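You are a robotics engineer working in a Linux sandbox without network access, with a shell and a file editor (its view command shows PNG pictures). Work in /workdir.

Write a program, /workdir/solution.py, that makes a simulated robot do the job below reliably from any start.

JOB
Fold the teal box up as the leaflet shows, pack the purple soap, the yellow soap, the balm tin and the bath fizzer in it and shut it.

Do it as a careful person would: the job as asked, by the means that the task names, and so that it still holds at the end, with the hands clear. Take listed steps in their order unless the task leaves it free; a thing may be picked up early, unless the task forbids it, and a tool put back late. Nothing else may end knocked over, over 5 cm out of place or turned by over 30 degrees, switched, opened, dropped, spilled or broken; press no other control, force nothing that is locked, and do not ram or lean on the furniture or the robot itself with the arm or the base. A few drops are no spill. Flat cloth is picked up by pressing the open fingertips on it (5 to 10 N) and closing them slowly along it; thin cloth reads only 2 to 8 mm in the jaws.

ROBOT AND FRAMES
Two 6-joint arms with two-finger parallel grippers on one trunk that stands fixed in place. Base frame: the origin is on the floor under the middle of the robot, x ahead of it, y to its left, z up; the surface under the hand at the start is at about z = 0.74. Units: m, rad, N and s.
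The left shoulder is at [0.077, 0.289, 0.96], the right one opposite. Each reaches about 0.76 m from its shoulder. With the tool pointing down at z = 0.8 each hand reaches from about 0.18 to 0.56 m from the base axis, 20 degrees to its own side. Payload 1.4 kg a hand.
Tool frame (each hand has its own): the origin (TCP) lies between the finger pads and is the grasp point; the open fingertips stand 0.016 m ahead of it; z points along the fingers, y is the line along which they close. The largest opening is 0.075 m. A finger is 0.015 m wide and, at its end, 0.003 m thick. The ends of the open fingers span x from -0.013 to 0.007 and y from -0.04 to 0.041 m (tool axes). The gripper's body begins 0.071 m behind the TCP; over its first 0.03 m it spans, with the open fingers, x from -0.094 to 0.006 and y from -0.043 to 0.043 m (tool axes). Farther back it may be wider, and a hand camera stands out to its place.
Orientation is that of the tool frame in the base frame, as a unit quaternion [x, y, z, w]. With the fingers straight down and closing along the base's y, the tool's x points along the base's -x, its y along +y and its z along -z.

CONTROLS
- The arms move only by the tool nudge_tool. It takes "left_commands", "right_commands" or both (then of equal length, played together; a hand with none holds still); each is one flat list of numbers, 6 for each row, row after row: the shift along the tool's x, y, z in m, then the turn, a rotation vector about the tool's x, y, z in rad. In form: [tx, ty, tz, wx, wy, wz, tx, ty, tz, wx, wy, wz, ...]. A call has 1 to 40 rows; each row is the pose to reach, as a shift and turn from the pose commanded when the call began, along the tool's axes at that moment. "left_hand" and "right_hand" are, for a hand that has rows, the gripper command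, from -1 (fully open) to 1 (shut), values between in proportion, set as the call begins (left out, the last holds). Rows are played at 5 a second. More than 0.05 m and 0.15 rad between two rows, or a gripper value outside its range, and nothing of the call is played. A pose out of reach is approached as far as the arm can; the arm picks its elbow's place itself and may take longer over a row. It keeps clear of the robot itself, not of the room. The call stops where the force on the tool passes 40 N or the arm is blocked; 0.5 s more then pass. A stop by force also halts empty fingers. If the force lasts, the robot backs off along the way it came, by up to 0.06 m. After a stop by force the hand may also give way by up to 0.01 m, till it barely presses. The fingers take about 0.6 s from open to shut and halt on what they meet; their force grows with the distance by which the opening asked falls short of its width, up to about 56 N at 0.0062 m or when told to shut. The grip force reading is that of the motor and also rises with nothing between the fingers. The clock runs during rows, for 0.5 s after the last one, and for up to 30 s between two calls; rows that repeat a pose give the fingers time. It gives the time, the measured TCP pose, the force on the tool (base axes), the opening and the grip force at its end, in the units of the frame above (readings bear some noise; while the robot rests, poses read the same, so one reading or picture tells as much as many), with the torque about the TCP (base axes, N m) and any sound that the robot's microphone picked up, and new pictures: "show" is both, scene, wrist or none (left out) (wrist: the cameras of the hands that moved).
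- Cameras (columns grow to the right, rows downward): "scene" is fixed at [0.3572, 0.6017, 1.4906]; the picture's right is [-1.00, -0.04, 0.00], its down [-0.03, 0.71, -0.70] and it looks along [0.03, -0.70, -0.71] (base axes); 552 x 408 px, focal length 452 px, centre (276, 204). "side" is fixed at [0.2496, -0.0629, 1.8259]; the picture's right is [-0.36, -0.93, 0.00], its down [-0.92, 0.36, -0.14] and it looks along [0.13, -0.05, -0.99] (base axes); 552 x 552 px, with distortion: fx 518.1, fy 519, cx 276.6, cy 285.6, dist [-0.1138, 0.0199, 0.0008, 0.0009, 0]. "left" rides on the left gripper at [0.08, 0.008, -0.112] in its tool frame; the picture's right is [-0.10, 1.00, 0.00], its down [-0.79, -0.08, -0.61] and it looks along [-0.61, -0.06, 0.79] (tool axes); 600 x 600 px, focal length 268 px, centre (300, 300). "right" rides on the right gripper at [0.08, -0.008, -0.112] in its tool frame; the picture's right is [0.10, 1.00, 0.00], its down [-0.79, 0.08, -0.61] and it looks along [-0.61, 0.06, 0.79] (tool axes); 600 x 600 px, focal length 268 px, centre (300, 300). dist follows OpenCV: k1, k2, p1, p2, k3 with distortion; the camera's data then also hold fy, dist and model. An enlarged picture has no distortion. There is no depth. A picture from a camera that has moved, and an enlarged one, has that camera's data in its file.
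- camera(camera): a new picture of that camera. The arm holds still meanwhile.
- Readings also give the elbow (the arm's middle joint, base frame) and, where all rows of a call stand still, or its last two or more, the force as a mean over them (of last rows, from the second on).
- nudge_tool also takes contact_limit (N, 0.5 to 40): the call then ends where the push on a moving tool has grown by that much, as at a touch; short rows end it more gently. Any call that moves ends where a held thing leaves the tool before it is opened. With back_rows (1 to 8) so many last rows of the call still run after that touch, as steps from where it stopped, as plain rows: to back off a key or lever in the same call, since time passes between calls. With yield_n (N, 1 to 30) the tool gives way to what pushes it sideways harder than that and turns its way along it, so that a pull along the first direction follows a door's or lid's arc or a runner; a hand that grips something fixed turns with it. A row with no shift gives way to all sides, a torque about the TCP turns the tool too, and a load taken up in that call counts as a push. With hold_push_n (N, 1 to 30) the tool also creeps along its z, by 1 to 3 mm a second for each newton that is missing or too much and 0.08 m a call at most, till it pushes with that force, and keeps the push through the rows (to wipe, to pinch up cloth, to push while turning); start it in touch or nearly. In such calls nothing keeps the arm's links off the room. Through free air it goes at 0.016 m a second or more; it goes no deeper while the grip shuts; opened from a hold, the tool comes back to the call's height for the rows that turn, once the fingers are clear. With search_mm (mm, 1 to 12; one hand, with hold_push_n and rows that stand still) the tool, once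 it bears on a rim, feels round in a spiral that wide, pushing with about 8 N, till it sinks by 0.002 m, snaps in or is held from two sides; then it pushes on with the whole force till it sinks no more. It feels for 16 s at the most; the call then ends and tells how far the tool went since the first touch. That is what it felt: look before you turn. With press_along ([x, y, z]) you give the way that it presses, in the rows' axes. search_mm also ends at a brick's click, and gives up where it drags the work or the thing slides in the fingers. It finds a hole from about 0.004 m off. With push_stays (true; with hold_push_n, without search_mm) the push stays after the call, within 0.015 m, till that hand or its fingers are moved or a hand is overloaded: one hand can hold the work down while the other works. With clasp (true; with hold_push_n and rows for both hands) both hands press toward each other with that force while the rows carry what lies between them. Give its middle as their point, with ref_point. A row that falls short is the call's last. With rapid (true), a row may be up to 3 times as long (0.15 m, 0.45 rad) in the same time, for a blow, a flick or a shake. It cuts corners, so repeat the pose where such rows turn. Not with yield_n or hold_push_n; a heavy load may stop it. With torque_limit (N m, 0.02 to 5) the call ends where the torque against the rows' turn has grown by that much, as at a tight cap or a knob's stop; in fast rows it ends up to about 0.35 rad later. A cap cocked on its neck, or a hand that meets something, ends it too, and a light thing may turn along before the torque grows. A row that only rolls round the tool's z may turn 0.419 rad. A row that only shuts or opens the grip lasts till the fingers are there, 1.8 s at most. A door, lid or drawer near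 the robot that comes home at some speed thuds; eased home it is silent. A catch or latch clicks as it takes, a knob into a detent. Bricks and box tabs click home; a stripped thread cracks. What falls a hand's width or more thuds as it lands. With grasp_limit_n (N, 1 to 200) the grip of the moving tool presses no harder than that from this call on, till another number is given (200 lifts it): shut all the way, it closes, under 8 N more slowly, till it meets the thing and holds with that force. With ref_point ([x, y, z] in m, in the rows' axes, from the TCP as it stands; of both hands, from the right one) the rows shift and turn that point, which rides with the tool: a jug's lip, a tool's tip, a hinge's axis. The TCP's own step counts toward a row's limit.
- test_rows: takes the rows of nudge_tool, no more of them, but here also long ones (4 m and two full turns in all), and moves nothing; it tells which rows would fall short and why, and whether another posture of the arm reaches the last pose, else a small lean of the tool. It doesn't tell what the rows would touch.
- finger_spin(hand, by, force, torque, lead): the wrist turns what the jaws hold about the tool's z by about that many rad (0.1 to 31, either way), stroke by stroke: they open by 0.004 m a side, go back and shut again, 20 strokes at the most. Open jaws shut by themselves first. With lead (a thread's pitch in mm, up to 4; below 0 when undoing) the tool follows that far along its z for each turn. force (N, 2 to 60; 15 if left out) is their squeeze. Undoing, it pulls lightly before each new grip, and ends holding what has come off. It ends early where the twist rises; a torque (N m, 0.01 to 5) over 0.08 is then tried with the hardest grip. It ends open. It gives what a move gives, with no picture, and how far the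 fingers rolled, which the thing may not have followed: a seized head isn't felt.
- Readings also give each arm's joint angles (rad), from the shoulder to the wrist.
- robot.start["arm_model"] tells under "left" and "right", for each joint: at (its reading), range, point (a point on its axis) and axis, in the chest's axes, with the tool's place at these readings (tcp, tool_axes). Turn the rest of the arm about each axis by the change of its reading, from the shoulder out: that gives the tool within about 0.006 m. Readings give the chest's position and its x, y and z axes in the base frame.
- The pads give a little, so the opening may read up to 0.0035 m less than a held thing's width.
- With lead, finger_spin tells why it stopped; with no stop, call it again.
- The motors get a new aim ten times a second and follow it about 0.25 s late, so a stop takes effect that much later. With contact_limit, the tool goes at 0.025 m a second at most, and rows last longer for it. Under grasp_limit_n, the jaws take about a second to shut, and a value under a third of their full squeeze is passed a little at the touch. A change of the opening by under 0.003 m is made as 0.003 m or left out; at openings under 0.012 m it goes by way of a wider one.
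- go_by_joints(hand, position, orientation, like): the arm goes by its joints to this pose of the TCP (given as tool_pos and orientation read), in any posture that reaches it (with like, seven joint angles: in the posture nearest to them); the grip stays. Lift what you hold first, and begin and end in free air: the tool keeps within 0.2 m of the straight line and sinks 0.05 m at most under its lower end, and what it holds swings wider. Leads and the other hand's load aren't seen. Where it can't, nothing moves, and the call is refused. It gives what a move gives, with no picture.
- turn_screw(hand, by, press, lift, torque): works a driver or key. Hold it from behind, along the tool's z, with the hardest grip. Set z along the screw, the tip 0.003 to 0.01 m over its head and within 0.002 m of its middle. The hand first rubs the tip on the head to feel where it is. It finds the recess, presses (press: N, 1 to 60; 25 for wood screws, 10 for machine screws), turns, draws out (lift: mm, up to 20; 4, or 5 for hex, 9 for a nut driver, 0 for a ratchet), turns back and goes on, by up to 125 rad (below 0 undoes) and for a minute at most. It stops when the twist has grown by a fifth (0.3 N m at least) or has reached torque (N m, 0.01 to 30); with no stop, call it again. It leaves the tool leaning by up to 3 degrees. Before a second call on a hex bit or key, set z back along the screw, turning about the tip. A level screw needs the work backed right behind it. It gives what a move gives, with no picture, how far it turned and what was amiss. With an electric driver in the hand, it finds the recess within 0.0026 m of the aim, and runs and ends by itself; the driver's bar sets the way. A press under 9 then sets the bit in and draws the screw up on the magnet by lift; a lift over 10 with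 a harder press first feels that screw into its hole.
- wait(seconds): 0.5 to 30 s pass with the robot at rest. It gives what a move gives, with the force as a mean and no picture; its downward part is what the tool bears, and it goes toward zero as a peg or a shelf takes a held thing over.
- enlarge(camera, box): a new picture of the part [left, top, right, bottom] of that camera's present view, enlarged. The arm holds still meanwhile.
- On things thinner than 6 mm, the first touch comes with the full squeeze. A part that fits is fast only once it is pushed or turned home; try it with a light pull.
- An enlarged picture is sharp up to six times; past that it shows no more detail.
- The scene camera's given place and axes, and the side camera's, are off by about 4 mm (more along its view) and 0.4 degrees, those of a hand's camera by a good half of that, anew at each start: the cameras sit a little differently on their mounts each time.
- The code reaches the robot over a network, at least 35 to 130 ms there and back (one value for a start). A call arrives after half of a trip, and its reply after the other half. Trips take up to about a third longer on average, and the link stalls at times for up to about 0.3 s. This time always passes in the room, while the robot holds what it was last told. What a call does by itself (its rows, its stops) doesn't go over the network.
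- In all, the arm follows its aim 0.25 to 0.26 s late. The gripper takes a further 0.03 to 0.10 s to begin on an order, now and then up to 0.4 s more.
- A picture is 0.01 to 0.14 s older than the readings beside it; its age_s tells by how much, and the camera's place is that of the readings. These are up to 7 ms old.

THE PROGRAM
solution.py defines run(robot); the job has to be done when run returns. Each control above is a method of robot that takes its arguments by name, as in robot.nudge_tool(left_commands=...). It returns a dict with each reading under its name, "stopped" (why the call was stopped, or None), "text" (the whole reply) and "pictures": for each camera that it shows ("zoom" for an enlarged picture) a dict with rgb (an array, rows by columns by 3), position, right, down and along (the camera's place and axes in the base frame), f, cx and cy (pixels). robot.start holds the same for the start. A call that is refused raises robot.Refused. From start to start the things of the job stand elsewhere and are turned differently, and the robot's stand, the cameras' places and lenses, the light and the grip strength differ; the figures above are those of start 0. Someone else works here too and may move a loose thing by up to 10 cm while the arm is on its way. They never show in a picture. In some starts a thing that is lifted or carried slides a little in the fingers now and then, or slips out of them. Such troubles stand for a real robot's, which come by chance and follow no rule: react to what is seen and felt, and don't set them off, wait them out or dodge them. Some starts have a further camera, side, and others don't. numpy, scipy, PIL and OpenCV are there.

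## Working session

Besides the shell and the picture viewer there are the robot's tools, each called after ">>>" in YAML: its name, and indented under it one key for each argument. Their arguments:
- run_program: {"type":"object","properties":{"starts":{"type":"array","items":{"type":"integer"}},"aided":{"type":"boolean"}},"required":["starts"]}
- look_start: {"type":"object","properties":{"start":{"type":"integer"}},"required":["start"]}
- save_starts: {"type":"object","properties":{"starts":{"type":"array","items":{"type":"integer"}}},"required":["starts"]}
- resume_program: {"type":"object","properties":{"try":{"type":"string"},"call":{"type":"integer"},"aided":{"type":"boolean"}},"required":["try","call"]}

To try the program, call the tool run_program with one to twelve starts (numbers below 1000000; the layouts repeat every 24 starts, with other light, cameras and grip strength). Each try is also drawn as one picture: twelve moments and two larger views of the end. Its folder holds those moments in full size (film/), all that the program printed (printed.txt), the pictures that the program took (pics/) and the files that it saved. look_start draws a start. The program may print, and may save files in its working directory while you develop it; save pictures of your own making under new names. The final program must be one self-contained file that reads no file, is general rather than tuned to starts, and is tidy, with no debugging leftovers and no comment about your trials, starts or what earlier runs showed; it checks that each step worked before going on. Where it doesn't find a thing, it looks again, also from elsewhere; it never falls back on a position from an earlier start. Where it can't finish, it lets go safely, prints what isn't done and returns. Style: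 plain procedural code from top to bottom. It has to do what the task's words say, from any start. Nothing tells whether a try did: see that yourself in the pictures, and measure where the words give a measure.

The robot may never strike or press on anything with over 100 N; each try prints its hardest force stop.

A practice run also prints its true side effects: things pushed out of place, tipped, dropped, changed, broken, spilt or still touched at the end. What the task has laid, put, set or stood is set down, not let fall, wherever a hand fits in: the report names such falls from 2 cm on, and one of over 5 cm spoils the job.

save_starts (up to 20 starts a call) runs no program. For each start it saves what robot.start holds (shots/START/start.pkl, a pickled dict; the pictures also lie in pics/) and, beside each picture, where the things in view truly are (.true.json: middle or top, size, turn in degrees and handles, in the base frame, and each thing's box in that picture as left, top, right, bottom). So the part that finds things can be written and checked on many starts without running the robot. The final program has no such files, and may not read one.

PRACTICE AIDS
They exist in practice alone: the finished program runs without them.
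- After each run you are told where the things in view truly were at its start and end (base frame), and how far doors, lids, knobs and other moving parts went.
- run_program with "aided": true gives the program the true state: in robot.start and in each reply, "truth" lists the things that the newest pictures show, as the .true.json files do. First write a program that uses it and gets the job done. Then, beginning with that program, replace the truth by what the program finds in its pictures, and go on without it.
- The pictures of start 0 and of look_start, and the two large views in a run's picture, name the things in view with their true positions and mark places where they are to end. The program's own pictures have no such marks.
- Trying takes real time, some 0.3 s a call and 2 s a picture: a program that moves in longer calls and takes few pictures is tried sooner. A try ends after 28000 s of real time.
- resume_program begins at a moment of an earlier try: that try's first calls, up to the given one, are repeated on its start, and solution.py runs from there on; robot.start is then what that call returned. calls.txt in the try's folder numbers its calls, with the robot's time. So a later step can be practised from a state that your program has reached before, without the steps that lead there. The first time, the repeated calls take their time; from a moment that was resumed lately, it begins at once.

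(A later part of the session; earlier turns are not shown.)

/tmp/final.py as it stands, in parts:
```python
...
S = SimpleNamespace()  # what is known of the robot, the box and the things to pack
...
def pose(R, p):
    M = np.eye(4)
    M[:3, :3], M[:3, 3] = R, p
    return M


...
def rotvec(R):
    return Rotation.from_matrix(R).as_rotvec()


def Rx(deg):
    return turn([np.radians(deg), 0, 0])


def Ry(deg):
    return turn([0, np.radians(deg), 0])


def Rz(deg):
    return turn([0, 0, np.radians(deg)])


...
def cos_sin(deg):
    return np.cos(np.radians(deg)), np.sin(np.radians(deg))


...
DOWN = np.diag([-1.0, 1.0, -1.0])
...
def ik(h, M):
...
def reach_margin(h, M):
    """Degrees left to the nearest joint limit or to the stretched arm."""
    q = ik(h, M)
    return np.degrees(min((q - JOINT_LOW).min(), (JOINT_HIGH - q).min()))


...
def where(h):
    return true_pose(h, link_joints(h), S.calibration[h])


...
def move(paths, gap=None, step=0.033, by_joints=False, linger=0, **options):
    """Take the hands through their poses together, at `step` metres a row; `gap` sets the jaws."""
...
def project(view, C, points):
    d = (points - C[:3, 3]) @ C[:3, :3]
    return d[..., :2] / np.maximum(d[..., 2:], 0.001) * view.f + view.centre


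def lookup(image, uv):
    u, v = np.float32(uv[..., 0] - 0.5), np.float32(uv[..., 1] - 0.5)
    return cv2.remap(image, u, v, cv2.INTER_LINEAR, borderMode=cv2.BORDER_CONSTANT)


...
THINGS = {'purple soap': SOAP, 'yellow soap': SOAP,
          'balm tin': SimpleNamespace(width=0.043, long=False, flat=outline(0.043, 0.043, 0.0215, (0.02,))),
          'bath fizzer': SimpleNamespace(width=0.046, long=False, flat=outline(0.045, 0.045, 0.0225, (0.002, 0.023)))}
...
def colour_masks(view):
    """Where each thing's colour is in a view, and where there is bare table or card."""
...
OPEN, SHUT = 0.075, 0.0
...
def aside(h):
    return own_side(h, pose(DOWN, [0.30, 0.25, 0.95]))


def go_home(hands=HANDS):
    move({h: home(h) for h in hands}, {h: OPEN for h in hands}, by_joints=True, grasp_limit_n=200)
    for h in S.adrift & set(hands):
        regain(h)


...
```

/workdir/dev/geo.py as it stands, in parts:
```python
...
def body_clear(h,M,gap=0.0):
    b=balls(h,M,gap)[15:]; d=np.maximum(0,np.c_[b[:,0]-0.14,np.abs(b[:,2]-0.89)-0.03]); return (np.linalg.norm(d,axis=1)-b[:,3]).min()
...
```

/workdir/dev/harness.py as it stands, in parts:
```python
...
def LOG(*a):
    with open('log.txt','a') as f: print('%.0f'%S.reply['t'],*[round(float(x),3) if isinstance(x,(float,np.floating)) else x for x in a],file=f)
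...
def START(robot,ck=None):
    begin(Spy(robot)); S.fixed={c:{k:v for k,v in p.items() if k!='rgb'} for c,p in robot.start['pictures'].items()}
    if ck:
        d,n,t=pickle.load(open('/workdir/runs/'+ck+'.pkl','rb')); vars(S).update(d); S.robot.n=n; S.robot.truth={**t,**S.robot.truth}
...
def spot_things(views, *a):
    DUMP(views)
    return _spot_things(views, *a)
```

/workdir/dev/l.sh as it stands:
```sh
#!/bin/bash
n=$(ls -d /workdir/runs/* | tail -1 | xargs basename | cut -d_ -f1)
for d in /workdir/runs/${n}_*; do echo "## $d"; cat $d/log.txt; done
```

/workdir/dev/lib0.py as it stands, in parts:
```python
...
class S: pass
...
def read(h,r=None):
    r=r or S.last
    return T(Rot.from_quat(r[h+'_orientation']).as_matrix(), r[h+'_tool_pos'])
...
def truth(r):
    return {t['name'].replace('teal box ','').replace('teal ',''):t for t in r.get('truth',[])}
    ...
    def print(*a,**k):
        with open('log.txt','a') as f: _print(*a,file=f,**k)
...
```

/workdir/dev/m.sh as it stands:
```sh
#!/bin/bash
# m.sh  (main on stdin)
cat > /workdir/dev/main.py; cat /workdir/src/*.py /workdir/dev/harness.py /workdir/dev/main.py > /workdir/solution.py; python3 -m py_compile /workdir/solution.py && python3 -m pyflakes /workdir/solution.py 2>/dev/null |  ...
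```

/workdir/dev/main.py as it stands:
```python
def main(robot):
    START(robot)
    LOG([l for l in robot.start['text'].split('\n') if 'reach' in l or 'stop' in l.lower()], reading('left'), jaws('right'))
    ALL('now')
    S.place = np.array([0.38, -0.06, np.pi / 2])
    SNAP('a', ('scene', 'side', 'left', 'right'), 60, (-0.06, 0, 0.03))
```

View /tmp/s.png

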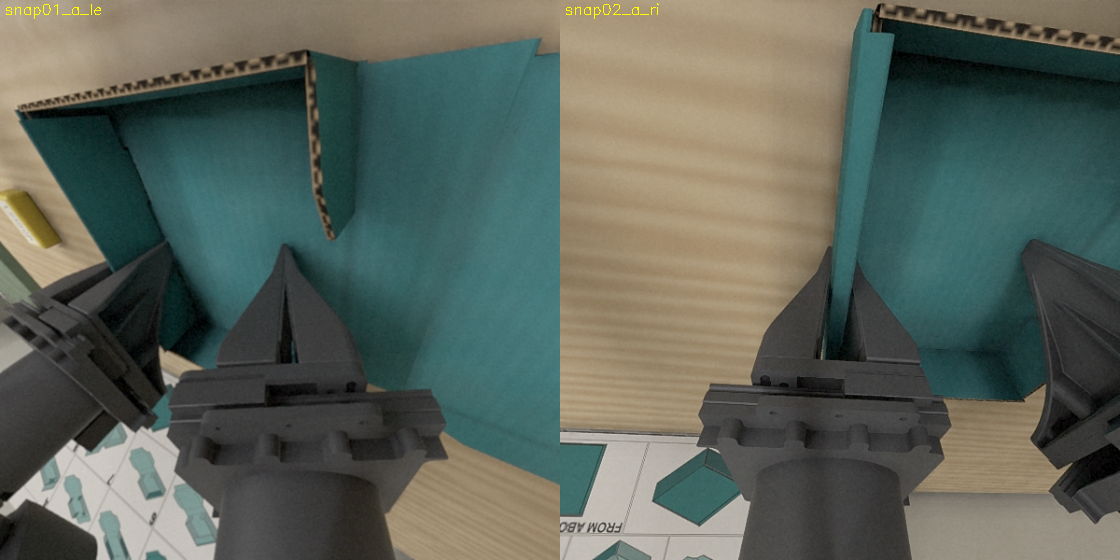

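```bash
cd /workdir && dev/m.sh <<'EOF'
def main(robot):
    START(robot); go_home(); move({'right': aside('right')}, by_joints=True)
    rng = np.random.default_rng(int(robot.start['left_tool_pos'][0] * 1e4)); out = []
    for gap in (OPEN, SHUT):
        move({'left': pose(DOWN, [0.33, 0.25, 0.85])}, {'left': gap}, linger=3)
        n = 0
        while n < 500:
            M = pose(Rz(rng.uniform(0, 360)) @ DOWN @ Ry(rng.uniform(-35, 35)) @ Rx(rng.normal() * 12), [rng.uniform(0.15, 0.3), rng.uniform(-0.05, 0.55), rng.uniform(0.76, 0.88)])
            if reach_margin('left', M) < 0: continue
            D = np.linalg.inv(S.command['left']) @ M
            r = robot.test_rows(left_commands=[float(x) for x in (*D[:3, 3], *rotvec(D[:3, :3]))])
            out.append((gap, M, r['text'])); n += 1
    pickle.dump(out, open('probe.pkl', 'wb')); LOG(list(r))
EOF
```

```text
(no output)
```

>>> run_program:
  starts: [0]
  aided: true

```text
start 0: the program ran to its end; ended at 74 s after 1004 calls; force stops 0; side effects: none; picture: runs/130_start0/film.png
truly, at the start (base frame, m): teal box middle [0.394, 0.01, 0.741], turned -111.0 degrees; purple soap middle [0.426, 0.179, 0.751], turned 137.0 degrees; teal box inside top [0.396, 0.009, 0.743], turned -111.0 degrees; yellow soap middle [0.253, -0.265, 0.751], turned -175.0 degrees; balm tin middle [0.245, 0.231, 0.75], turned 130.0 degrees; bath fizzer middle [0.486, -0.266, 0.752], turned 159.0 degrees; teal box left front ear middle [0.34, 0.151, 0.741], turned to -0.0 degrees (shut 90.0, open 0.0); teal box wall top middle [0.279, 0.054, 0.741], turned to -0.0 degrees (shut 90.0, open 0.0); teal box front wall middle [0.302, 0.045, 0.741], turned to -0.0 degrees (shut 90.0, open 0.0); teal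 box inner wall middle [0.256, 0.062, 0.741], turned to 0.0 degrees (shut 90.0, open 0.0); teal box left side middle [0.434, 0.116, 0.741], turned to 0.0 degrees (shut 90.0, open 0.0); teal box right side middle [0.354, -0.096, 0.741], turned to 0.0 degrees (shut 90.0, open 0.0); teal box right front ear middle [0.26, -0.06, 0.741], turned to -0.0 degrees (shut 90.0, open 0.0); teal box right back ear middle [0.445, -0.13, 0.741], turned to 0.0 degrees (shut 90.0, open 0.0); teal box left back ear middle [0.525, 0.081, 0.741], turned to 0.0 degrees (shut 90.0, open 0.0); teal box back wall middle [0.486, -0.025, 0.741], turned to -0.0 degrees (shut 90.0, open 0.0)
truly, at the end (base frame, m): teal box middle [0.394, 0.01, 0.741], turned -111.0 degrees; purple soap middle [0.426, 0.179, 0.751], turned 137.0 degrees; teal box inside top [0.396, 0.009, 0.743], turned -111.0 degrees; yellow soap middle [0.253, -0.265, 0.751], turned -175.0 degrees; balm tin middle [0.245, 0.231, 0.75], turned 130.0 degrees; bath fizzer middle [0.486, -0.266, 0.752], turned 159.0 degrees; teal box left front ear middle [0.34, 0.151, 0.741], turned to -0.0 degrees (shut 90.0, open 0.0); teal box left side middle [0.434, 0.116, 0.741], turned to 0.0 degrees (shut 90.0, open 0.0); teal box inner wall middle [0.256, 0.062, 0.741], turned to 0.0 degrees (shut 90.0, open 0.0); teal box wall top middle [0.279, 0.054, 0.741], turned to -0.0 degrees (shut 90.0, open 0.0); teal box front wall middle [0.302, 0.045, 0.741], turned to -0.0 degrees (shut 90.0, open 0.0); teal box right side middle [0.354, -0.096, 0.741], turned to 0.0 degrees (shut 90.0, open 0.0); teal box right back ear middle [0.445, -0.13, 0.741], turned to 0.0 degrees (shut 90.0, open 0.0); teal box left back ear middle [0.525,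 0.081, 0.741], turned to 0.0 degrees (shut 90.0, open 0.0); teal box right front ear middle [0.26, -0.06, 0.741], turned to -0.0 degrees (shut 90.0, open 0.0); teal box right lid wing middle [0.538, -0.156, 0.741], turned to 0.0 degrees (shut 90.0, open 0.0)
truly, parts that move: teal box left front ear turns from 90 (shut) to 0 (open) degrees: -0 at the start, -0 to -0 on the way, -0 at the end; teal box wall top turns from 90 (shut) to 0 (open) degrees: -0 at the start, -0 to -0 on the way, -0 at the end; teal box front wall turns from 90 (shut) to 0 (open) degrees: -0 at the start, -0 to -0 on the way, -0 at the end; teal box inner wall turns from 90 (shut) to 0 (open) degrees: 0 at the start, 0 to 0 on the way, 0 at the end; teal box left side turns from 90 (shut) to 0 (open) degrees: 0 at the start, 0 to 0 on the way, 0 at the end; teal box right side turns from 90 (shut) to 0 (open) degrees: 0 at the start, 0 to 0 on the way, 0 at the end; teal box right front ear turns from 90 (shut) to 0 (open) degrees: -0 at the start, -0 to -0 on the way, -0 at the end; teal box right back ear turns from 90 (shut) to 0 (open) degrees: 0 at the start, 0 to 0 on the way, 0 at the end
```

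```bash
cd /workdir; dev/l.sh; python3 - <<'EOF'
import pickle,glob,re,collections
o=pickle.load(open(sorted(glob.glob('/workdir/runs/*/probe.pkl'))[-1],'rb'))
c=collections.Counter(re.sub(r'-?[\d.]+','#',t)[:330] for g,M,t in o)
for k,v in c.most_common(6): print(v,repr(k))
EOF
```

```text
## /workdir/runs/130_start0
40 ['stopped', 'text', 'left hand would fall short', 'truth', 'pictures']
684 'every row is in reach'
155 "left hand would fall short: row # (row #: the arm would meet the robot's body; short by # m and # rad; no clear posture reaches the last pose from here)"
137 "left hand would fall short: row # (row #: the arm would meet the robot's body; short by # m and # rad; no clear posture reaches the last pose from here; it does with the tool turned by [#, #, #] rad about the base axes)"
12 "left hand would fall short: row # (row #: the arm would meet the robot's body; short by # m and # rad; another posture of the arm reaches the last pose)"
6 'left hand would fall short: row # (row #: joint # at its end (# is at the shoulder); short by # m and # rad; no clear posture reaches the last pose from here)'
6 'left hand would fall short: row # (row #: joint # at its end (# is at the shoulder); short by # m and # rad; another posture of the arm reaches the last pose)'
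```

```bash
cd /workdir && cat > /tmp/f.py <<'EOF'
exec(open('/workdir/dev/geo.py').read())
from scipy.optimize import minimize
o=pickle.load(open(sorted(glob.glob('/workdir/runs/*/probe.pkl'))[-1],'rb'))
o=[(g,M,'body' in t) for g,M,t in o if 'joint' not in t and 'another posture' not in t]
Ms=np.array([M for g,M,b in o]); bad=np.array([b for g,M,b in o]); G=np.array([g for g,M,b in o])
d=np.array([body_clear('left',M,g) for g,M,b in o])
print('old model: bad',np.percentile(d[bad],[50,90,99,100]),'ok',np.percentile(d[~bad],[0,1,5,20]))
def dist(p,X=0.14,Z=0.89,H=0.03):
    e=np.maximum(0,np.stack([p[...,0]-X,np.abs(p[...,2]-Z)-H],-1)); return np.linalg.norm(e,axis=-1)+np.minimum(0,np.maximum(p[...,0]-X,np.abs(p[...,2]-Z)-H))
def pts(L): return np.einsum('nij,kj->nki',Ms[:,:3,:3],np.array(L))+Ms[:,None,:3,3]
def model(x):
    L=[(x[0],0.008,x[1]),(x[3],0,x[4]),(-0.044,0,x[6])]
    return (dist(pts(L),0.14,x[8],x[9])-[x[2],x[5],x[7]]).min(1)
x=np.array([0.085,-0.118,0.03,-0.044,-0.09,0.07,-0.166,0.05,0.89,0.03])
for T in (0.004,0.002,0.001):
    x=minimize(lambda x:np.logaddexp(0,np.where(bad,1,-1)*model(x/100)/T).sum(),x*100,method='Powell').x/100
m=model(x); print(x,'errors',np.sum((m<0)!=bad),np.percentile(m[bad],[90,99,100]),np.percentile(m[~bad],[0,1,5]))
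for i in np.argsort(-np.where(bad,1,-1)*m)[:10]: print(bad[i],G[i],m[i].round(4),Ms[i,:3,3],'x',Ms[i,:3,0].round(2),'z',Ms[i,:3,2].round(2),np.degrees(ik('left',Ms[i])).round())
EOF
python3 /tmp/f.py; grep -h -A2 "^[0-9]* gripped [0-9.]* fw" runs/1[12]*/log.txt | grep -v "^--" | paste - - - | awk '{print $3,$4,$5,$6,$7,$8,$9,"|",$11,$12,$13,$14,"|",$16,$17,$18,$19}' | tr -d '[]' | tail -32
```

```text
old model: bad [-0.006   0.0117  0.0336  0.0448] ok [-0.034  -0.018  -0.018   0.0006]
[-0.0058 -0.0209  0.1396  0.0089 -0.1302  0.1551 -0.0741  0.153   0.8756 -0.1191] errors 151 [0.0062 0.0192 0.025 ] [-0.0299 -0.0184 -0.0077]
False 0.075 -0.0299 [0.1509 0.5294 0.8406] x [-0.18 -0.82  0.55] z [-0.   -0.56 -0.83] [-74.  43.  94.  76.  82.   3.]
False 0.075 -0.0285 [0.1543 0.5479 0.7925] x [ 0.38 -0.87 -0.31] z [-0.4   0.15 -0.9 ] [-61.  22. 125.  37. 115.  56.]
True 0.075 0.025 [0.1945 0.3984 0.7997] x [-0.69  0.67  0.27] z [-0.37 -0.01 -0.93] [-17.  19. 136.  46.  96. -58.]
True 0.0 0.0231 [0.2264 0.3154 0.8787] x [-0.84 -0.08 -0.54] z [ 0.54 -0.09 -0.83] [-16. -46. 159.  36.  76.  -9.]
False 0.075 -0.0229 [0.1867 0.5338 0.7877] x [-0.77  0.35 -0.53] z [ 0.35 -0.47 -0.81] [ -71.   31.  115.   56.   61. -106.]
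False 0.0 -0.0219 [0.1501 0.5198 0.8022] x [-0.84  0.05 -0.53] z [ 0.52 -0.2  -0.83] [-81.  15. 134.  39.  57. -89.]
False 0.0 -0.0211 [0.2158 0.5253 0.7931] x [ 0.2  -0.95 -0.25] z [ 0.2   0.29 -0.93] [-63.   8. 146.   6.  87.  38.]
True 0.0 0.0201 [0.2859 0.0808 0.8131] x [-0.84  0.09 -0.54] z [ 0.54 -0.08 -0.84] [ 50.   9. 140.   6. 111.  39.]
False 0.0 -0.02 [0.2476 0.5481 0.776 ] x [-0.89 -0.02 -0.45] z [ 0.44 -0.22 -0.87] [-62.  28. 121.  30.  60. -63.]
True 0.0 0.0191 [0.2319 0.3708 0.842 ] x [-0.93 -0.29 -0.24] z [ 0.18  0.2  -0.96] [-15. -14. 149.  31.  98.   2.]
0.002 fw=51.4 wt=2.9 iw=0.9 0.0264 0.0377 391 | fw=43.5 wt=39.7 iw=15.1 398 | fw=-0.0 wt=90.4 iw=13.6 
0.002 fw=52.4 wt=2.3 iw=0.3 0.0257 0.0351 374 | fw=47.9 wt=43.8 iw=6.8 380 | fw=-0.0 wt=98.8 iw=5.8 
0.002 fw=51.6 wt=2.7 iw=0.9 0.025 0.0362 431 | fw=44.8 wt=46.1 iw=7.3 437 | fw=-0.0 wt=97.0 iw=6.9 
0.002 fw=50.9 wt=2.9 iw=1.4 0.0261 0.0376 427 | fw=44.4 wt=44.2 iw=9.8 434 | fw=-0.0 wt=95.4 iw=9.1 
0.002 fw=52.1 wt=2.2 iw=0.5 0.025 0.0363 458 | fw=43.9 wt=40.5 iw=13.6 464 | fw=-0.0 wt=91.7 iw=11.6 
0.002 fw=51.6 wt=2.6 iw=0.8 0.0267 0.0368 372 | fw=43.5 wt=41.0 iw=13.4 379 | fw=-0.0 wt=92.0 iw=11.8 
0.002 fw=51.2 wt=3.0 iw=1.1 0.0261 0.0354 380 | fw=45.6 wt=45.5 iw=7.7 387 | fw=-0.0 wt=97.7 iw=7.0 
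0.002 fw=50.8 wt=2.9 iw=1.3 0.0259 0.036  | bent fw=44.8 wt=45.6 iw=8.2 | bent fw=-0.0 wt=96.6 iw=7.7
0.002 fw=51.7 wt=2.6 iw=1.0 0.0262 0.0373 413 | fw=44.4 wt=42.8 iw=11.2 420 | fw=-0.0 wt=93.8 iw=10.4 
0.002 fw=49.3 wt=3.6 iw=1.4 0.0241 0.031  | bent fw=41.8 wt=52.4 iw=4.0 | bent fw=10.1 wt=86.2 iw=7.4
0.002 fw=49.7 wt=3.6 iw=1.8 0.0267 0.035  | bent fw=45.9 wt=41.6 iw=10.9 | bent fw=-0.0 wt=94.4 iw=9.8
0.002 fw=50.9 wt=2.8 iw=1.1 0.0258 0.0351 420 | fw=45.7 wt=44.5 iw=7.9 426 | fw=-0.0 wt=96.9 iw=7.3 
0.002 fw=43.5 wt=6.6 iw=5.2 0.0309 0.0317 437 | fw=36.2 wt=52.2 iw=10.8 444 | fw=-0.0 wt=93.8 iw=10.1 
0.002 fw=51.0 wt=2.7 iw=1.2 0.0255 0.0368 403 | fw=43.8 wt=41.7 iw=12.6 409 | fw=-0.0 wt=92.7 iw=11.4 
0.002 fw=50.7 wt=2.9 iw=1.4 0.0264 0.0368 440 | fw=46.4 wt=37.7 iw=14.5 447 | fw=-0.0 wt=92.3 iw=11.8 
0.002 fw=51.6 wt=2.6 iw=0.9 0.0255 0.0366 366 | fw=44.5 wt=42.1 iw=12.1 373 | fw=-0.0 wt=92.3 iw=11.2 
0.002 fw=48.2 wt=4.3 iw=2.4 0.029 0.0337 388 | fw=47.3 wt=46.2 iw=5.9 395 | fw=-0.0 wt=99.7 iw=5.3 
0.002 fw=48.8 wt=4.1 iw=2.2 0.0267 0.0347 430 | fw=44.4 wt=45.7 iw=8.4 437 | fw=-0.0 wt=96.8 iw=7.5 
0.002 fw=52.4 wt=2.3 iw=0.6 0.0252 0.0354 390 | fw=47.5 wt=45.2 iw=5.8 397 | fw=-0.0 wt=99.7 iw=5.4 
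0.002 fw=51.7 wt=2.9 iw=1.0 0.0267 0.0364 387 | fw=46.8 wt=40.8 iw=10.8 394 | fw=-0.0 wt=94.3 iw=9.9 
0.002 fw=50.2 wt=3.4 iw=1.6 0.0245 0.0341 420 | fw=48.3 wt=46.6 iw=4.0 427 | fw=5.4 wt=95.1 iw=4.1 
0.002 fw=50.2 wt=3.2 iw=1.4 0.0254 0.0348 427 | fw=44.7 wt=47.5 iw=6.0 434 | fw=-0.0 wt=98.2 iw=5.5 
0.002 fw=51.7 wt=2.5 iw=0.9 0.0259 0.037  | bent fw=44.6 wt=40.8 iw=12.9 | bent fw=-0.0 wt=92.5 iw=11.5
0.002 fw=51.7 wt=2.6 iw=0.8 0.026 0.0376 377 | fw=42.7 wt=41.3 iw=14.4 384 | fw=-0.0 wt=91.5 iw=11.8 
0.002 fw=49.9 wt=3.0 iw=1.8 0.0269 0.0362 430 | fw=44.0 wt=39.7 iw=13.9 437 | fw=-0.0 wt=91.5 iw=11.9 
0.002 fw=51.0 wt=2.9 iw=0.7 0.0268 0.036  | bent fw=45.2 wt=36.6 iw=15.9 | bent fw=-0.0 wt=88.4 iw=15.1
0.002 fw=54.1 wt=1.4 iw=-0.1 0.0271 0.0368 411 | fw=50.8 wt=42.4 iw=5.9 418 | fw=2.0 wt=98.0 iw=5.5 
```

```bash
cd /workdir && grep -B12 -m1 go_by runs/125_start16/calls.txt | awk '{printf "%s:%s%s ", $1, $2, substr($4,1,1)}'; echo; grep checkpoint runs/127_start16/log.txt | tr '\n' ';'; echo; cat > dev/leaf.py <<'EOF'
exec(open('/workdir/dev/geo.py').read())
from scipy.optimize import minimize
sys.path.insert(0,'/workdir/dev'); from layouts import L
def quad(x,m=0):
    u=np.array([*cos_sin(x[2]),0]); v=np.array([-u[1],u[0],0]); o=np.array([x[0],x[1],0.74])-0.0965*v; w=(0.135*v+[0,0,0.265])
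    return np.array([o-0.21*u,o+0.21*u,o+0.21*u+w,o-0.21*u+w])
def proj(p,X):
    R=np.array([p['right'],p['down'],p['along']]); d=(X-p['position'])@R.T
    if d[:,2].min()<0.05: return None
    K=np.array([[p['f'],0,p['cx']],[0,p.get('fy',p['f']),p['cy']],[0,0,1]])
    return cv2.projectPoints(d,np.zeros(3),np.zeros(3),K,np.array(p.get('dist',[0.]*5),float))[0][:,0]
out=[]
for s in range(24):
    st=pickle.load(open(f'/workdir/shots/{s}/start.pkl','rb')); V=[]
    for c in('scene','side'):
        p=st['pictures'][c]; im=np.float32(p['rgb']); r,g,b=cv2.split(im); tot=im.sum(2)+12
        teal=((g-r)/tot>0.05); white=(np.abs(r-b)/tot<0.075)&(g>0.8*np.percentile(g,90))
        big=cv2.dilate(cv2.morphologyEx(np.uint8(teal),cv2.MORPH_OPEN,np.ones((29,29))),np.ones((15,15)))>0
        near=cv2.dilate(np.uint8(teal&~big),np.ones((25,25)))>0
        wood=(r-b)/tot>0.11
        V.append((p,np.float32((white&near)|(teal&~big))-1.0*wood-0.25*(~near&(g>70))-0.5*big))
    def score(x):
        t=0
        for p,v in V:
            uv=proj(p,quad(x))
            if uv is None or np.abs(uv).max()>3000: continue
            m=np.zeros(v.shape,np.uint8); cv2.fillConvexPoly(m,np.int32(uv*16),1,shift=4); t+=v[m>0].sum()
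        return -t
    x=min(([a,b,c] for a in np.arange(0.55,0.9,0.05) for b in np.arange(-0.6,-0.05,0.05) for c in(-110,-90,-70)),key=score)
    for _ in range(2): x=minimize(score,x,method='Nelder-Mead',options=dict(initial_simplex=np.array(x)+np.r_[np.zeros((1,3)),np.diag([0.03,0.03,8])],xatol=1e-3)).x
    q=quad(x); out.append(x); u=np.array(cos_sin(x[2])); v=np.array([-u[1],u[0]])
    rel=lambda n:np.round([(np.array(L[s][n]['centre'][:2])-q[0,:2])@v,-(np.array(L[s][n]['centre'][:2])-q[0,:2])@u],2)
    print(s,x.round(2),'corner',q[0,:2].round(2),'box',rel('teal box'),round(L[s]['teal box']['yaw']-x[2]),'things',*[rel(n) for n in THINGS])
pickle.dump(out,open('/workdir/dev/leaf.pkl','wb'))
EOF
python3 dev/leaf.py
```

```text
151:187.3n 152:187.3c 153:188.6n 154:189.6n 155:190.5n 156:193.1n 157:194.7n 158:196.6n 159:197.4n 160:198.8n 161:199.9n 162:201.9n 163:202.7g 
135 == checkpoint cleared call 107;202 == checkpoint crease_side call 165;259 == checkpoint fold_side call 205;360 == checkpoint fold_ears call 249;413 == checkpoint crease_front call 278;447 == checkpoint crease_top call 302;498 == checkpoint lock_front call 343;
0 [   0.75   -0.38 -106.88] corner [ 0.72 -0.15] box [-0.36  0.06] -4 things [-0.38  0.23] [-0.41 -0.25] [-0.57  0.23] [-0.19 -0.18]
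1 [   0.82   -0.34 -101.52] corner [ 0.77 -0.11] box [-0.38  0.12] 16 things [-0.32  0.33] [-0.3  -0.33] [-0.5   0.31] [-0.14 -0.06]
2 [  0.64  -0.39 -91.51] corner [ 0.54 -0.18] box [-0.21  0.21] 0 things [-0.27  0.54] [-0.3  -0.08] [-0.06  0.42] [-0.18 -0.04]
3 [  0.72  -0.34 -93.08] corner [ 0.63 -0.13] box [-0.26  0.17] 45 things [-0.21  0.44] [-0.24 -0.13] [-0.38  0.46] [-0.12 -0.13]
4 [   0.83   -0.34 -101.42] corner [ 0.77 -0.11] box [-0.32 -0.02] -1 things [-0.48  0.31] [-0.22 -0.2 ] [-0.19  0.17] [-0.22 -0.36]
5 [  0.6   -0.39 -78.47] corner [ 0.46 -0.2 ] box [-0.1   0.26] -35 things [-0.1   0.54] [-0.25 -0.13] [0.12 0.33] [-0.24 -0.  ]
6 [  0.77  -0.41 -79.2 ] corner [ 0.63 -0.22] box [-0.16  0.24] -17 things [-0.14  0.46] [-0.21  0.01] [0.04 0.42] [-0.32  0.03]
7 [  0.69  -0.42 -73.59] corner [ 0.53 -0.25] box [-0.12  0.28] -47 things [-0.11  0.49] [-0.08 -0.04] [0.04 0.48] [-0.16  0.02]
8 [  0.68  -0.29 -89.44] corner [ 0.59 -0.08] box [-0.2   0.13] -1 things [-0.3   0.47] [-0.27 -0.04] [-0.24  0.35] [-0.33 -0.12]
9 [  0.76  -0.36 -99.25] corner [ 0.7  -0.14] box [-0.38  0.1 ] 0 things [-0.47  0.39] [-0.31 -0.13] [-0.44  0.3 ] [-0.2  -0.06]
10 [  0.76  -0.29 -90.17] corner [ 0.66 -0.08] box [-0.23  0.16] -4 things [-0.13  0.4 ] [-0.15 -0.18] [-0.29  0.41] [-0.17 -0.04]
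11 [  0.72  -0.41 -86.44] corner [ 0.61 -0.21] box [-0.19  0.25] -40 things [-0.21  0.61] [-0.35  0.02] [-0.26  0.49] [-0.18  0.04]
12 [   0.77   -0.44 -102.4 ] corner [ 0.72 -0.21] box [-0.33  0.03] 10 things [-0.41  0.27] [-0.19 -0.14] [-0.32  0.25] [-0.44 -0.2 ]
13 [  0.7   -0.45 -75.  ] corner [ 0.55 -0.27] box [-0.07  0.21] -12 things [0.   0.45] [-0.12 -0.02] [0.23 0.38] [-0.2  -0.08]
14 [  0.73  -0.34 -88.7 ] corner [ 0.63 -0.14] box [-0.09  0.15] 161 things [-0.17  0.44] [-0.34 -0.05] [-0.04  0.34] [-0.13 -0.06]
15 [  0.69  -0.42 -84.77] corner [ 0.57 -0.22] box [-0.25  0.16] 3 things [-0.16  0.43] [-0.26 -0.06] [-0.11  0.51] [-0.33 -0.2 ]
16 [  0.83  -0.5  -90.68] corner [ 0.73 -0.28] box [-0.28  0.14] -9 things [-0.17  0.47] [-0.27 -0.07] [-0.26  0.37] [-0.28 -0.22]
17 [  0.7   -0.48 -96.27] corner [ 0.63 -0.26] box [-0.31  0.1 ] 29 things [-0.42  0.33] [-0.29 -0.19] [-0.28  0.43] [-0.15 -0.13]
18 [  0.69  -0.28 -87.62] corner [ 0.58 -0.07] box [-0.22  0.17] 7 things [-0.15  0.52] [-0.27 -0.01] [-0.18  0.45] [-0.14 -0.11]
19 [  0.68  -0.41 -90.71] corner [ 0.59 -0.2 ] box [-0.15  0.23] 20 things [-0.29  0.48] [-0.24 -0.02] [-0.11  0.48] [-0.13  0.01]
20 [  0.76  -0.3  -91.28] corner [ 0.67 -0.09] box [-0.31  0.  ] -4 things [-0.41  0.21] [-0.21 -0.17] [-0.19  0.22] [-0.11 -0.2 ]
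21 [  0.75  -0.26 -78.98] corner [ 0.61 -0.07] box [-0.25  0.22] 27 things [-0.28  0.45] [-0.15 -0.06] [-0.06  0.53] [-0.25 -0.05]
22 [  0.77  -0.34 -90.22] corner [ 0.67 -0.13] box [-0.18  0.09] 185 things [-0.37  0.29] [-0.37 -0.25] [-0.44  0.28] [-0.11 -0.15]
23 [  0.64  -0.3  -82.37] corner [ 0.51 -0.1 ] box [-0.08  0.26] -9 things [-0.17  0.5 ] [-0.08 -0.01] [-0.07  0.48] [-0.22 -0.03]
```

```bash
cd /workdir && cat > dev/vt.py <<'EOF'
exec(open('/workdir/dev/geo.py').read())
def load(f):
    d=pickle.load(open(f,'rb')); rgb=np.float32(d['rgb']); r,g,b=cv2.split(rgb); tot=r+g+b+12
    return SimpleNamespace(rgb=rgb,teal=np.minimum(g-r,1.3*(b-r))/tot,f=d['f'],centre=d['centre'],hand=d['hand'],C=d['C'],truth=d['truth'],file=f,tag=d['tag'])
def camera_pose(v): return v.C
S.on_edge={}; S.things={}
def hull_of(v,n):
    t=v.truth[n]; p=THINGS[n].flat@Rz(t['yaw']).T+[*t['centre'][:2],t['centre'][2]-0.011]
    if ((p-v.C[:3,3])@v.C[:3,2]).min()<0.02: return None
    return cv2.convexHull(np.float32(project(v,v.C,p)))[:,0]
def crop(v,n,size=200,mask=None,label=''):
    h=hull_of(v,n); c=h.mean(0); r=max(20,0.9*np.ptp(h,axis=0).max()); A=np.float32([[size/2/r,0,size/2-c[0]*size/2/r],[0,size/2/r,size/2-c[1]*size/2/r]])
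    im=np.uint8(np.clip(cv2.warpAffine(v.rgb,A,(size,size))*1.2,0,255))[...,::-1].copy()
    if mask is not None:
        m=cv2.warpAffine(np.uint8(mask),A,(size,size),flags=cv2.INTER_NEAREST); cv2.drawContours(im,cv2.findContours(m,cv2.RETR_LIST,cv2.CHAIN_APPROX_NONE)[0],-1,(255,0,0),1)
    cv2.putText(im,v.file.split('/')[-2][9:]+':'+v.file[-7:-4]+' '+label,(2,12),0,0.4,(0,0,255),1); return im
def sheet(ims,cols=7):
    ims=ims+[ims[0]*0]*(-len(ims)%cols); cv2.imwrite('/tmp/s.png',np.vstack([np.hstack(ims[i:i+cols]) for i in range(0,len(ims),cols)]))
EOF
cat > /tmp/f.py <<'EOF'
exec(open('/workdir/dev/vt.py').read())
for f in sorted(glob.glob('/workdir/runs/127_start13/view*.pkl'))[:34]:
    v=load(f); s=spot_things([v])
    if 'balm tin' in s: print(f[-7:],v.hand,s['balm tin'],v.C[:3,3])
ims=[]
for st,ks in((16,(0,1,3,5,16,17,19,20,21,23,25,27,40,41,42,43,44,45,46,47,48)),(23,range(16,40))):
  fs=sorted(glob.glob(f'/workdir/runs/127_start{st}/view*.pkl'))
  for k in ks:
    if k>=len(fs): continue
    v=load(fs[k]); h=hull_of(v,'yellow soap')
    if h is None or h.min()<0 or h.max()>600 or h[:,1].max()>300: continue
    ims.append(crop(v,'yellow soap',190,colour_masks(v)['yellow soap'],str('yellow soap' in spot_things([v]))))
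sheet(ims[:21])
EOF
python3 /tmp/f.py
```

```text
010.pkl right [ 0.669   0.1653 -0.053 ] [ 0.4049 -0.2805  0.9009]
013.pkl left [0.6686 0.1642 0.0646] [0.2562 0.1417 0.9853]
014.pkl right [0.6692 0.1642 2.6815] [ 0.2469 -0.1282  0.9842]
025.pkl right [0.6639 0.1575 0.4157] [ 0.2995 -0.3093  1.0843]
028.pkl right [ 0.6639  0.1569 -0.348 ] [ 0.3001 -0.3092  1.0835]
031.pkl right [0.6644 0.158  0.2403] [ 0.2999 -0.3098  1.0851]
034.pkl right [0.6641 0.1569 0.0311] [ 0.2996 -0.3101  1.0838]
```

View /tmp/s.png

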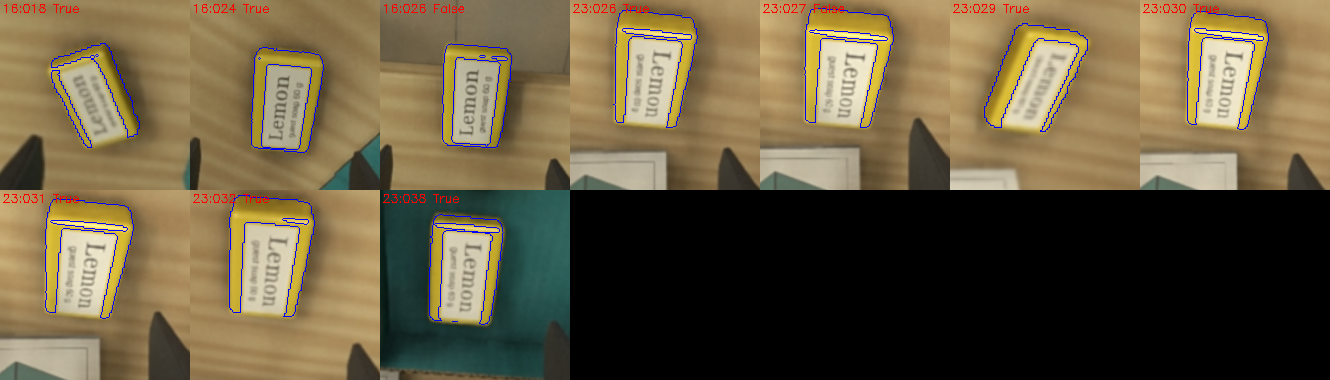

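```bash
cd /workdir && cat > /tmp/f.py <<'EOF'
exec(open('/workdir/dev/leaf.py').read().split('out=[]')[0])
LF=pickle.load(open('/workdir/dev/leaf.pkl','rb'))
xs=np.arange(0,1.2,0.005); ys=np.arange(-1.0,1.0,0.005); X=np.array([[x,y,0.74] for x in xs for y in ys]); ims=[]
print({n:L[0][n].get('size') for n in THINGS})
for s in range(24):
    st=pickle.load(open(f'/workdir/shots/{s}/start.pkl','rb')); W=[]; I=[]
    for c in('scene','side'):
        p=st['pictures'][c]; R=np.array([p['right'],p['down'],p['along']]); d=(X-p['position'])@R.T; ok=(d[:,2]>0.1)&(np.hypot(d[:,0],d[:,1])<0.9*d[:,2]); d[~ok]=[0,0,1]
        K=np.array([[p['f'],0,p['cx']],[0,p.get('fy',p['f']),p['cy']],[0,0,1]])
        uv=cv2.projectPoints(d,np.zeros(3),np.zeros(3),K,np.array(p.get('dist',[0.]*5),float))[0][:,0]; uv[~ok]=-9
        im=lookup(np.float32(p['rgb']),uv.reshape(len(xs),len(ys),2)); I.append(im); k=(im[...,0]-im[...,2])/(im.sum(2)+12); ref=np.percentile(k[70:130,120:280],75); W.append((k>0.72*ref)&(im.sum(2)>90))
    w=cv2.morphologyEx(np.uint8(W[0]|W[1]),cv2.MORPH_OPEN,np.ones((3,3))); n,lab,stt,_=cv2.connectedComponentsWithStats(w); w=lab==1+stt[1:,4].argmax()
    (cy,cx),(a,b),ang=cv2.minAreaRect(np.float32(np.argwhere(w)[:,::-1]))
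    r=np.nonzero(w.sum(1)>12)[0]; c=np.nonzero(w.sum(0)>12)[0]; x0,y0=xs[r[0]],ys[c[0]]
    print(s,'x %.3f %.2f y %.3f %.2f'%(x0,xs[r[-1]],y0,ys[c[-1]]),round((ang+45)%90-45),'leaf',(LF[s][:2]-[x0,y0]).round(2),*[(np.array(L[s][n]['centre'][:2])-[x0,y0]).round(2) for n in ['teal box',*THINGS]])
EOF
python3 /tmp/f.py
```

```text
{'purple soap': [0.066, 0.042, 0.022], 'yellow soap': [0.066, 0.042, 0.022], 'balm tin': [0.043, 0.043, 0.02], 'bath fizzer': [0.046, 0.046, 0.024]}
0 x 0.175 0.94 y -0.710 0.57 0 leaf [0.58 0.33] [0.22 0.72] [0.25 0.89] [0.08 0.44] [0.07 0.94] [0.31 0.44]
1 x 0.220 0.99 y -0.610 0.70 0 leaf [0.6  0.27] [0.2  0.69] [0.3  0.88] [0.19 0.23] [0.12 0.9 ] [0.4  0.46]
2 x 0.030 0.88 y -0.795 0.62 0 leaf [0.61 0.41] [0.31 0.83] [0.26 1.16] [0.21 0.55] [0.46 1.04] [0.34 0.58]
3 x 0.110 0.94 y -0.810 0.66 0 leaf [0.61 0.47] [0.28 0.86] [0.33 1.13] [0.27 0.56] [0.16 1.16] [0.39 0.55]
4 x 0.210 0.97 y -0.705 0.59 -1 leaf [0.62 0.37] [0.25 0.64] [0.16 0.99] [0.31 0.44] [0.4  0.79] [0.28 0.28]
5 x 0.120 0.89 y -0.655 0.65 0 leaf [0.48 0.27] [0.19 0.69] [0.14 0.96] [0.12 0.27] [0.39 0.8 ] [0.11 0.4 ]
6 x 0.220 0.99 y -0.725 0.60 0 leaf [0.55 0.32] [0.22 0.71] [0.19 0.93] [0.2  0.48] [0.38 0.92] [0.09 0.47]
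7 x 0.165 0.95 y -0.715 0.56 -1 leaf [0.52 0.29] [0.17 0.69] [0.13 0.9 ] [0.3 0.4] [0.28 0.94] [0.21 0.44]
8 x 0.120 1.20 y -0.875 0.53 16 leaf [0.56 0.58] [0.26 0.92] [0.16 1.26] [0.19 0.75] [0.22 1.14] [0.13 0.67]
9 x 0.130 0.93 y -0.710 0.70 1 leaf [0.63 0.35] [0.21 0.74] [0.16 1.04] [0.24 0.5 ] [0.18 0.94] [0.36 0.55]
10 x 0.170 0.98 y -0.675 0.73 0 leaf [0.59 0.39] [0.26 0.76] [0.36 1.  ] [0.34 0.42] [0.21 1.01] [0.32 0.56]
11 x 0.165 0.94 y -0.720 0.66 0 leaf [0.56 0.31] [0.24 0.75] [0.2 1.1] [0.1  0.51] [0.16 0.99] [0.26 0.54]
12 x 0.165 0.94 y -0.765 0.45 0 leaf [0.6  0.33] [0.24 0.66] [0.21 0.9 ] [0.34 0.46] [0.29 0.86] [0.08 0.46]
13 x 0.155 0.99 y -0.800 0.61 0 leaf [0.55 0.35] [0.28 0.71] [0.28 0.96] [0.28 0.48] [0.52 0.96] [0.22 0.4 ]
14 x 0.195 0.98 y -0.750 0.69 0 leaf [0.53 0.41] [0.33 0.76] [0.26 1.05] [0.1  0.56] [0.39 0.95] [0.3  0.55]
15 x 0.030 0.89 y -0.840 0.61 0 leaf [0.66 0.42] [0.28 0.76] [0.34 1.03] [0.29 0.54] [0.39 1.12] [0.24 0.4 ]
16 x 0.175 1.04 y -0.875 0.56 -1 leaf [0.65 0.38] [0.28 0.73] [0.39 1.07] [0.28 0.52] [0.3  0.97] [0.28 0.37]
17 x 0.085 0.94 y -0.880 0.55 0 leaf [0.62 0.4 ] [0.25 0.75] [0.16 0.99] [0.23 0.47] [0.31 1.08] [0.38 0.51]
18 x 0.170 0.94 y -0.585 0.76 0 leaf [0.52 0.31] [0.18 0.67] [0.24 1.03] [0.14 0.49] [0.22 0.95] [0.28 0.39]
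19 x 0.175 0.99 y -0.765 0.66 2 leaf [0.51 0.35] [0.27 0.8 ] [0.13 1.04] [0.17 0.55] [0.31 1.04] [0.28 0.57]
20 x 0.165 0.92 y -0.655 0.65 0 leaf [0.59 0.36] [0.19 0.58] [0.1  0.79] [0.29 0.4 ] [0.32 0.79] [0.38 0.37]
21 x 0.165 0.94 y -0.685 0.76 0 leaf [0.58 0.43] [0.16 0.78] [0.08 1.  ] [0.31 0.53] [0.29 1.13] [0.21 0.52]
22 x 0.165 0.94 y -0.760 0.62 0 leaf [0.6  0.42] [0.33 0.72] [0.14 0.93] [0.13 0.39] [0.07 0.91] [0.4  0.49]
23 x 0.120 0.89 y -0.705 0.66 0 leaf [0.52 0.41] [0.28 0.85] [0.16 1.08] [0.32 0.58] [0.26 1.08] [0.18 0.54]
```

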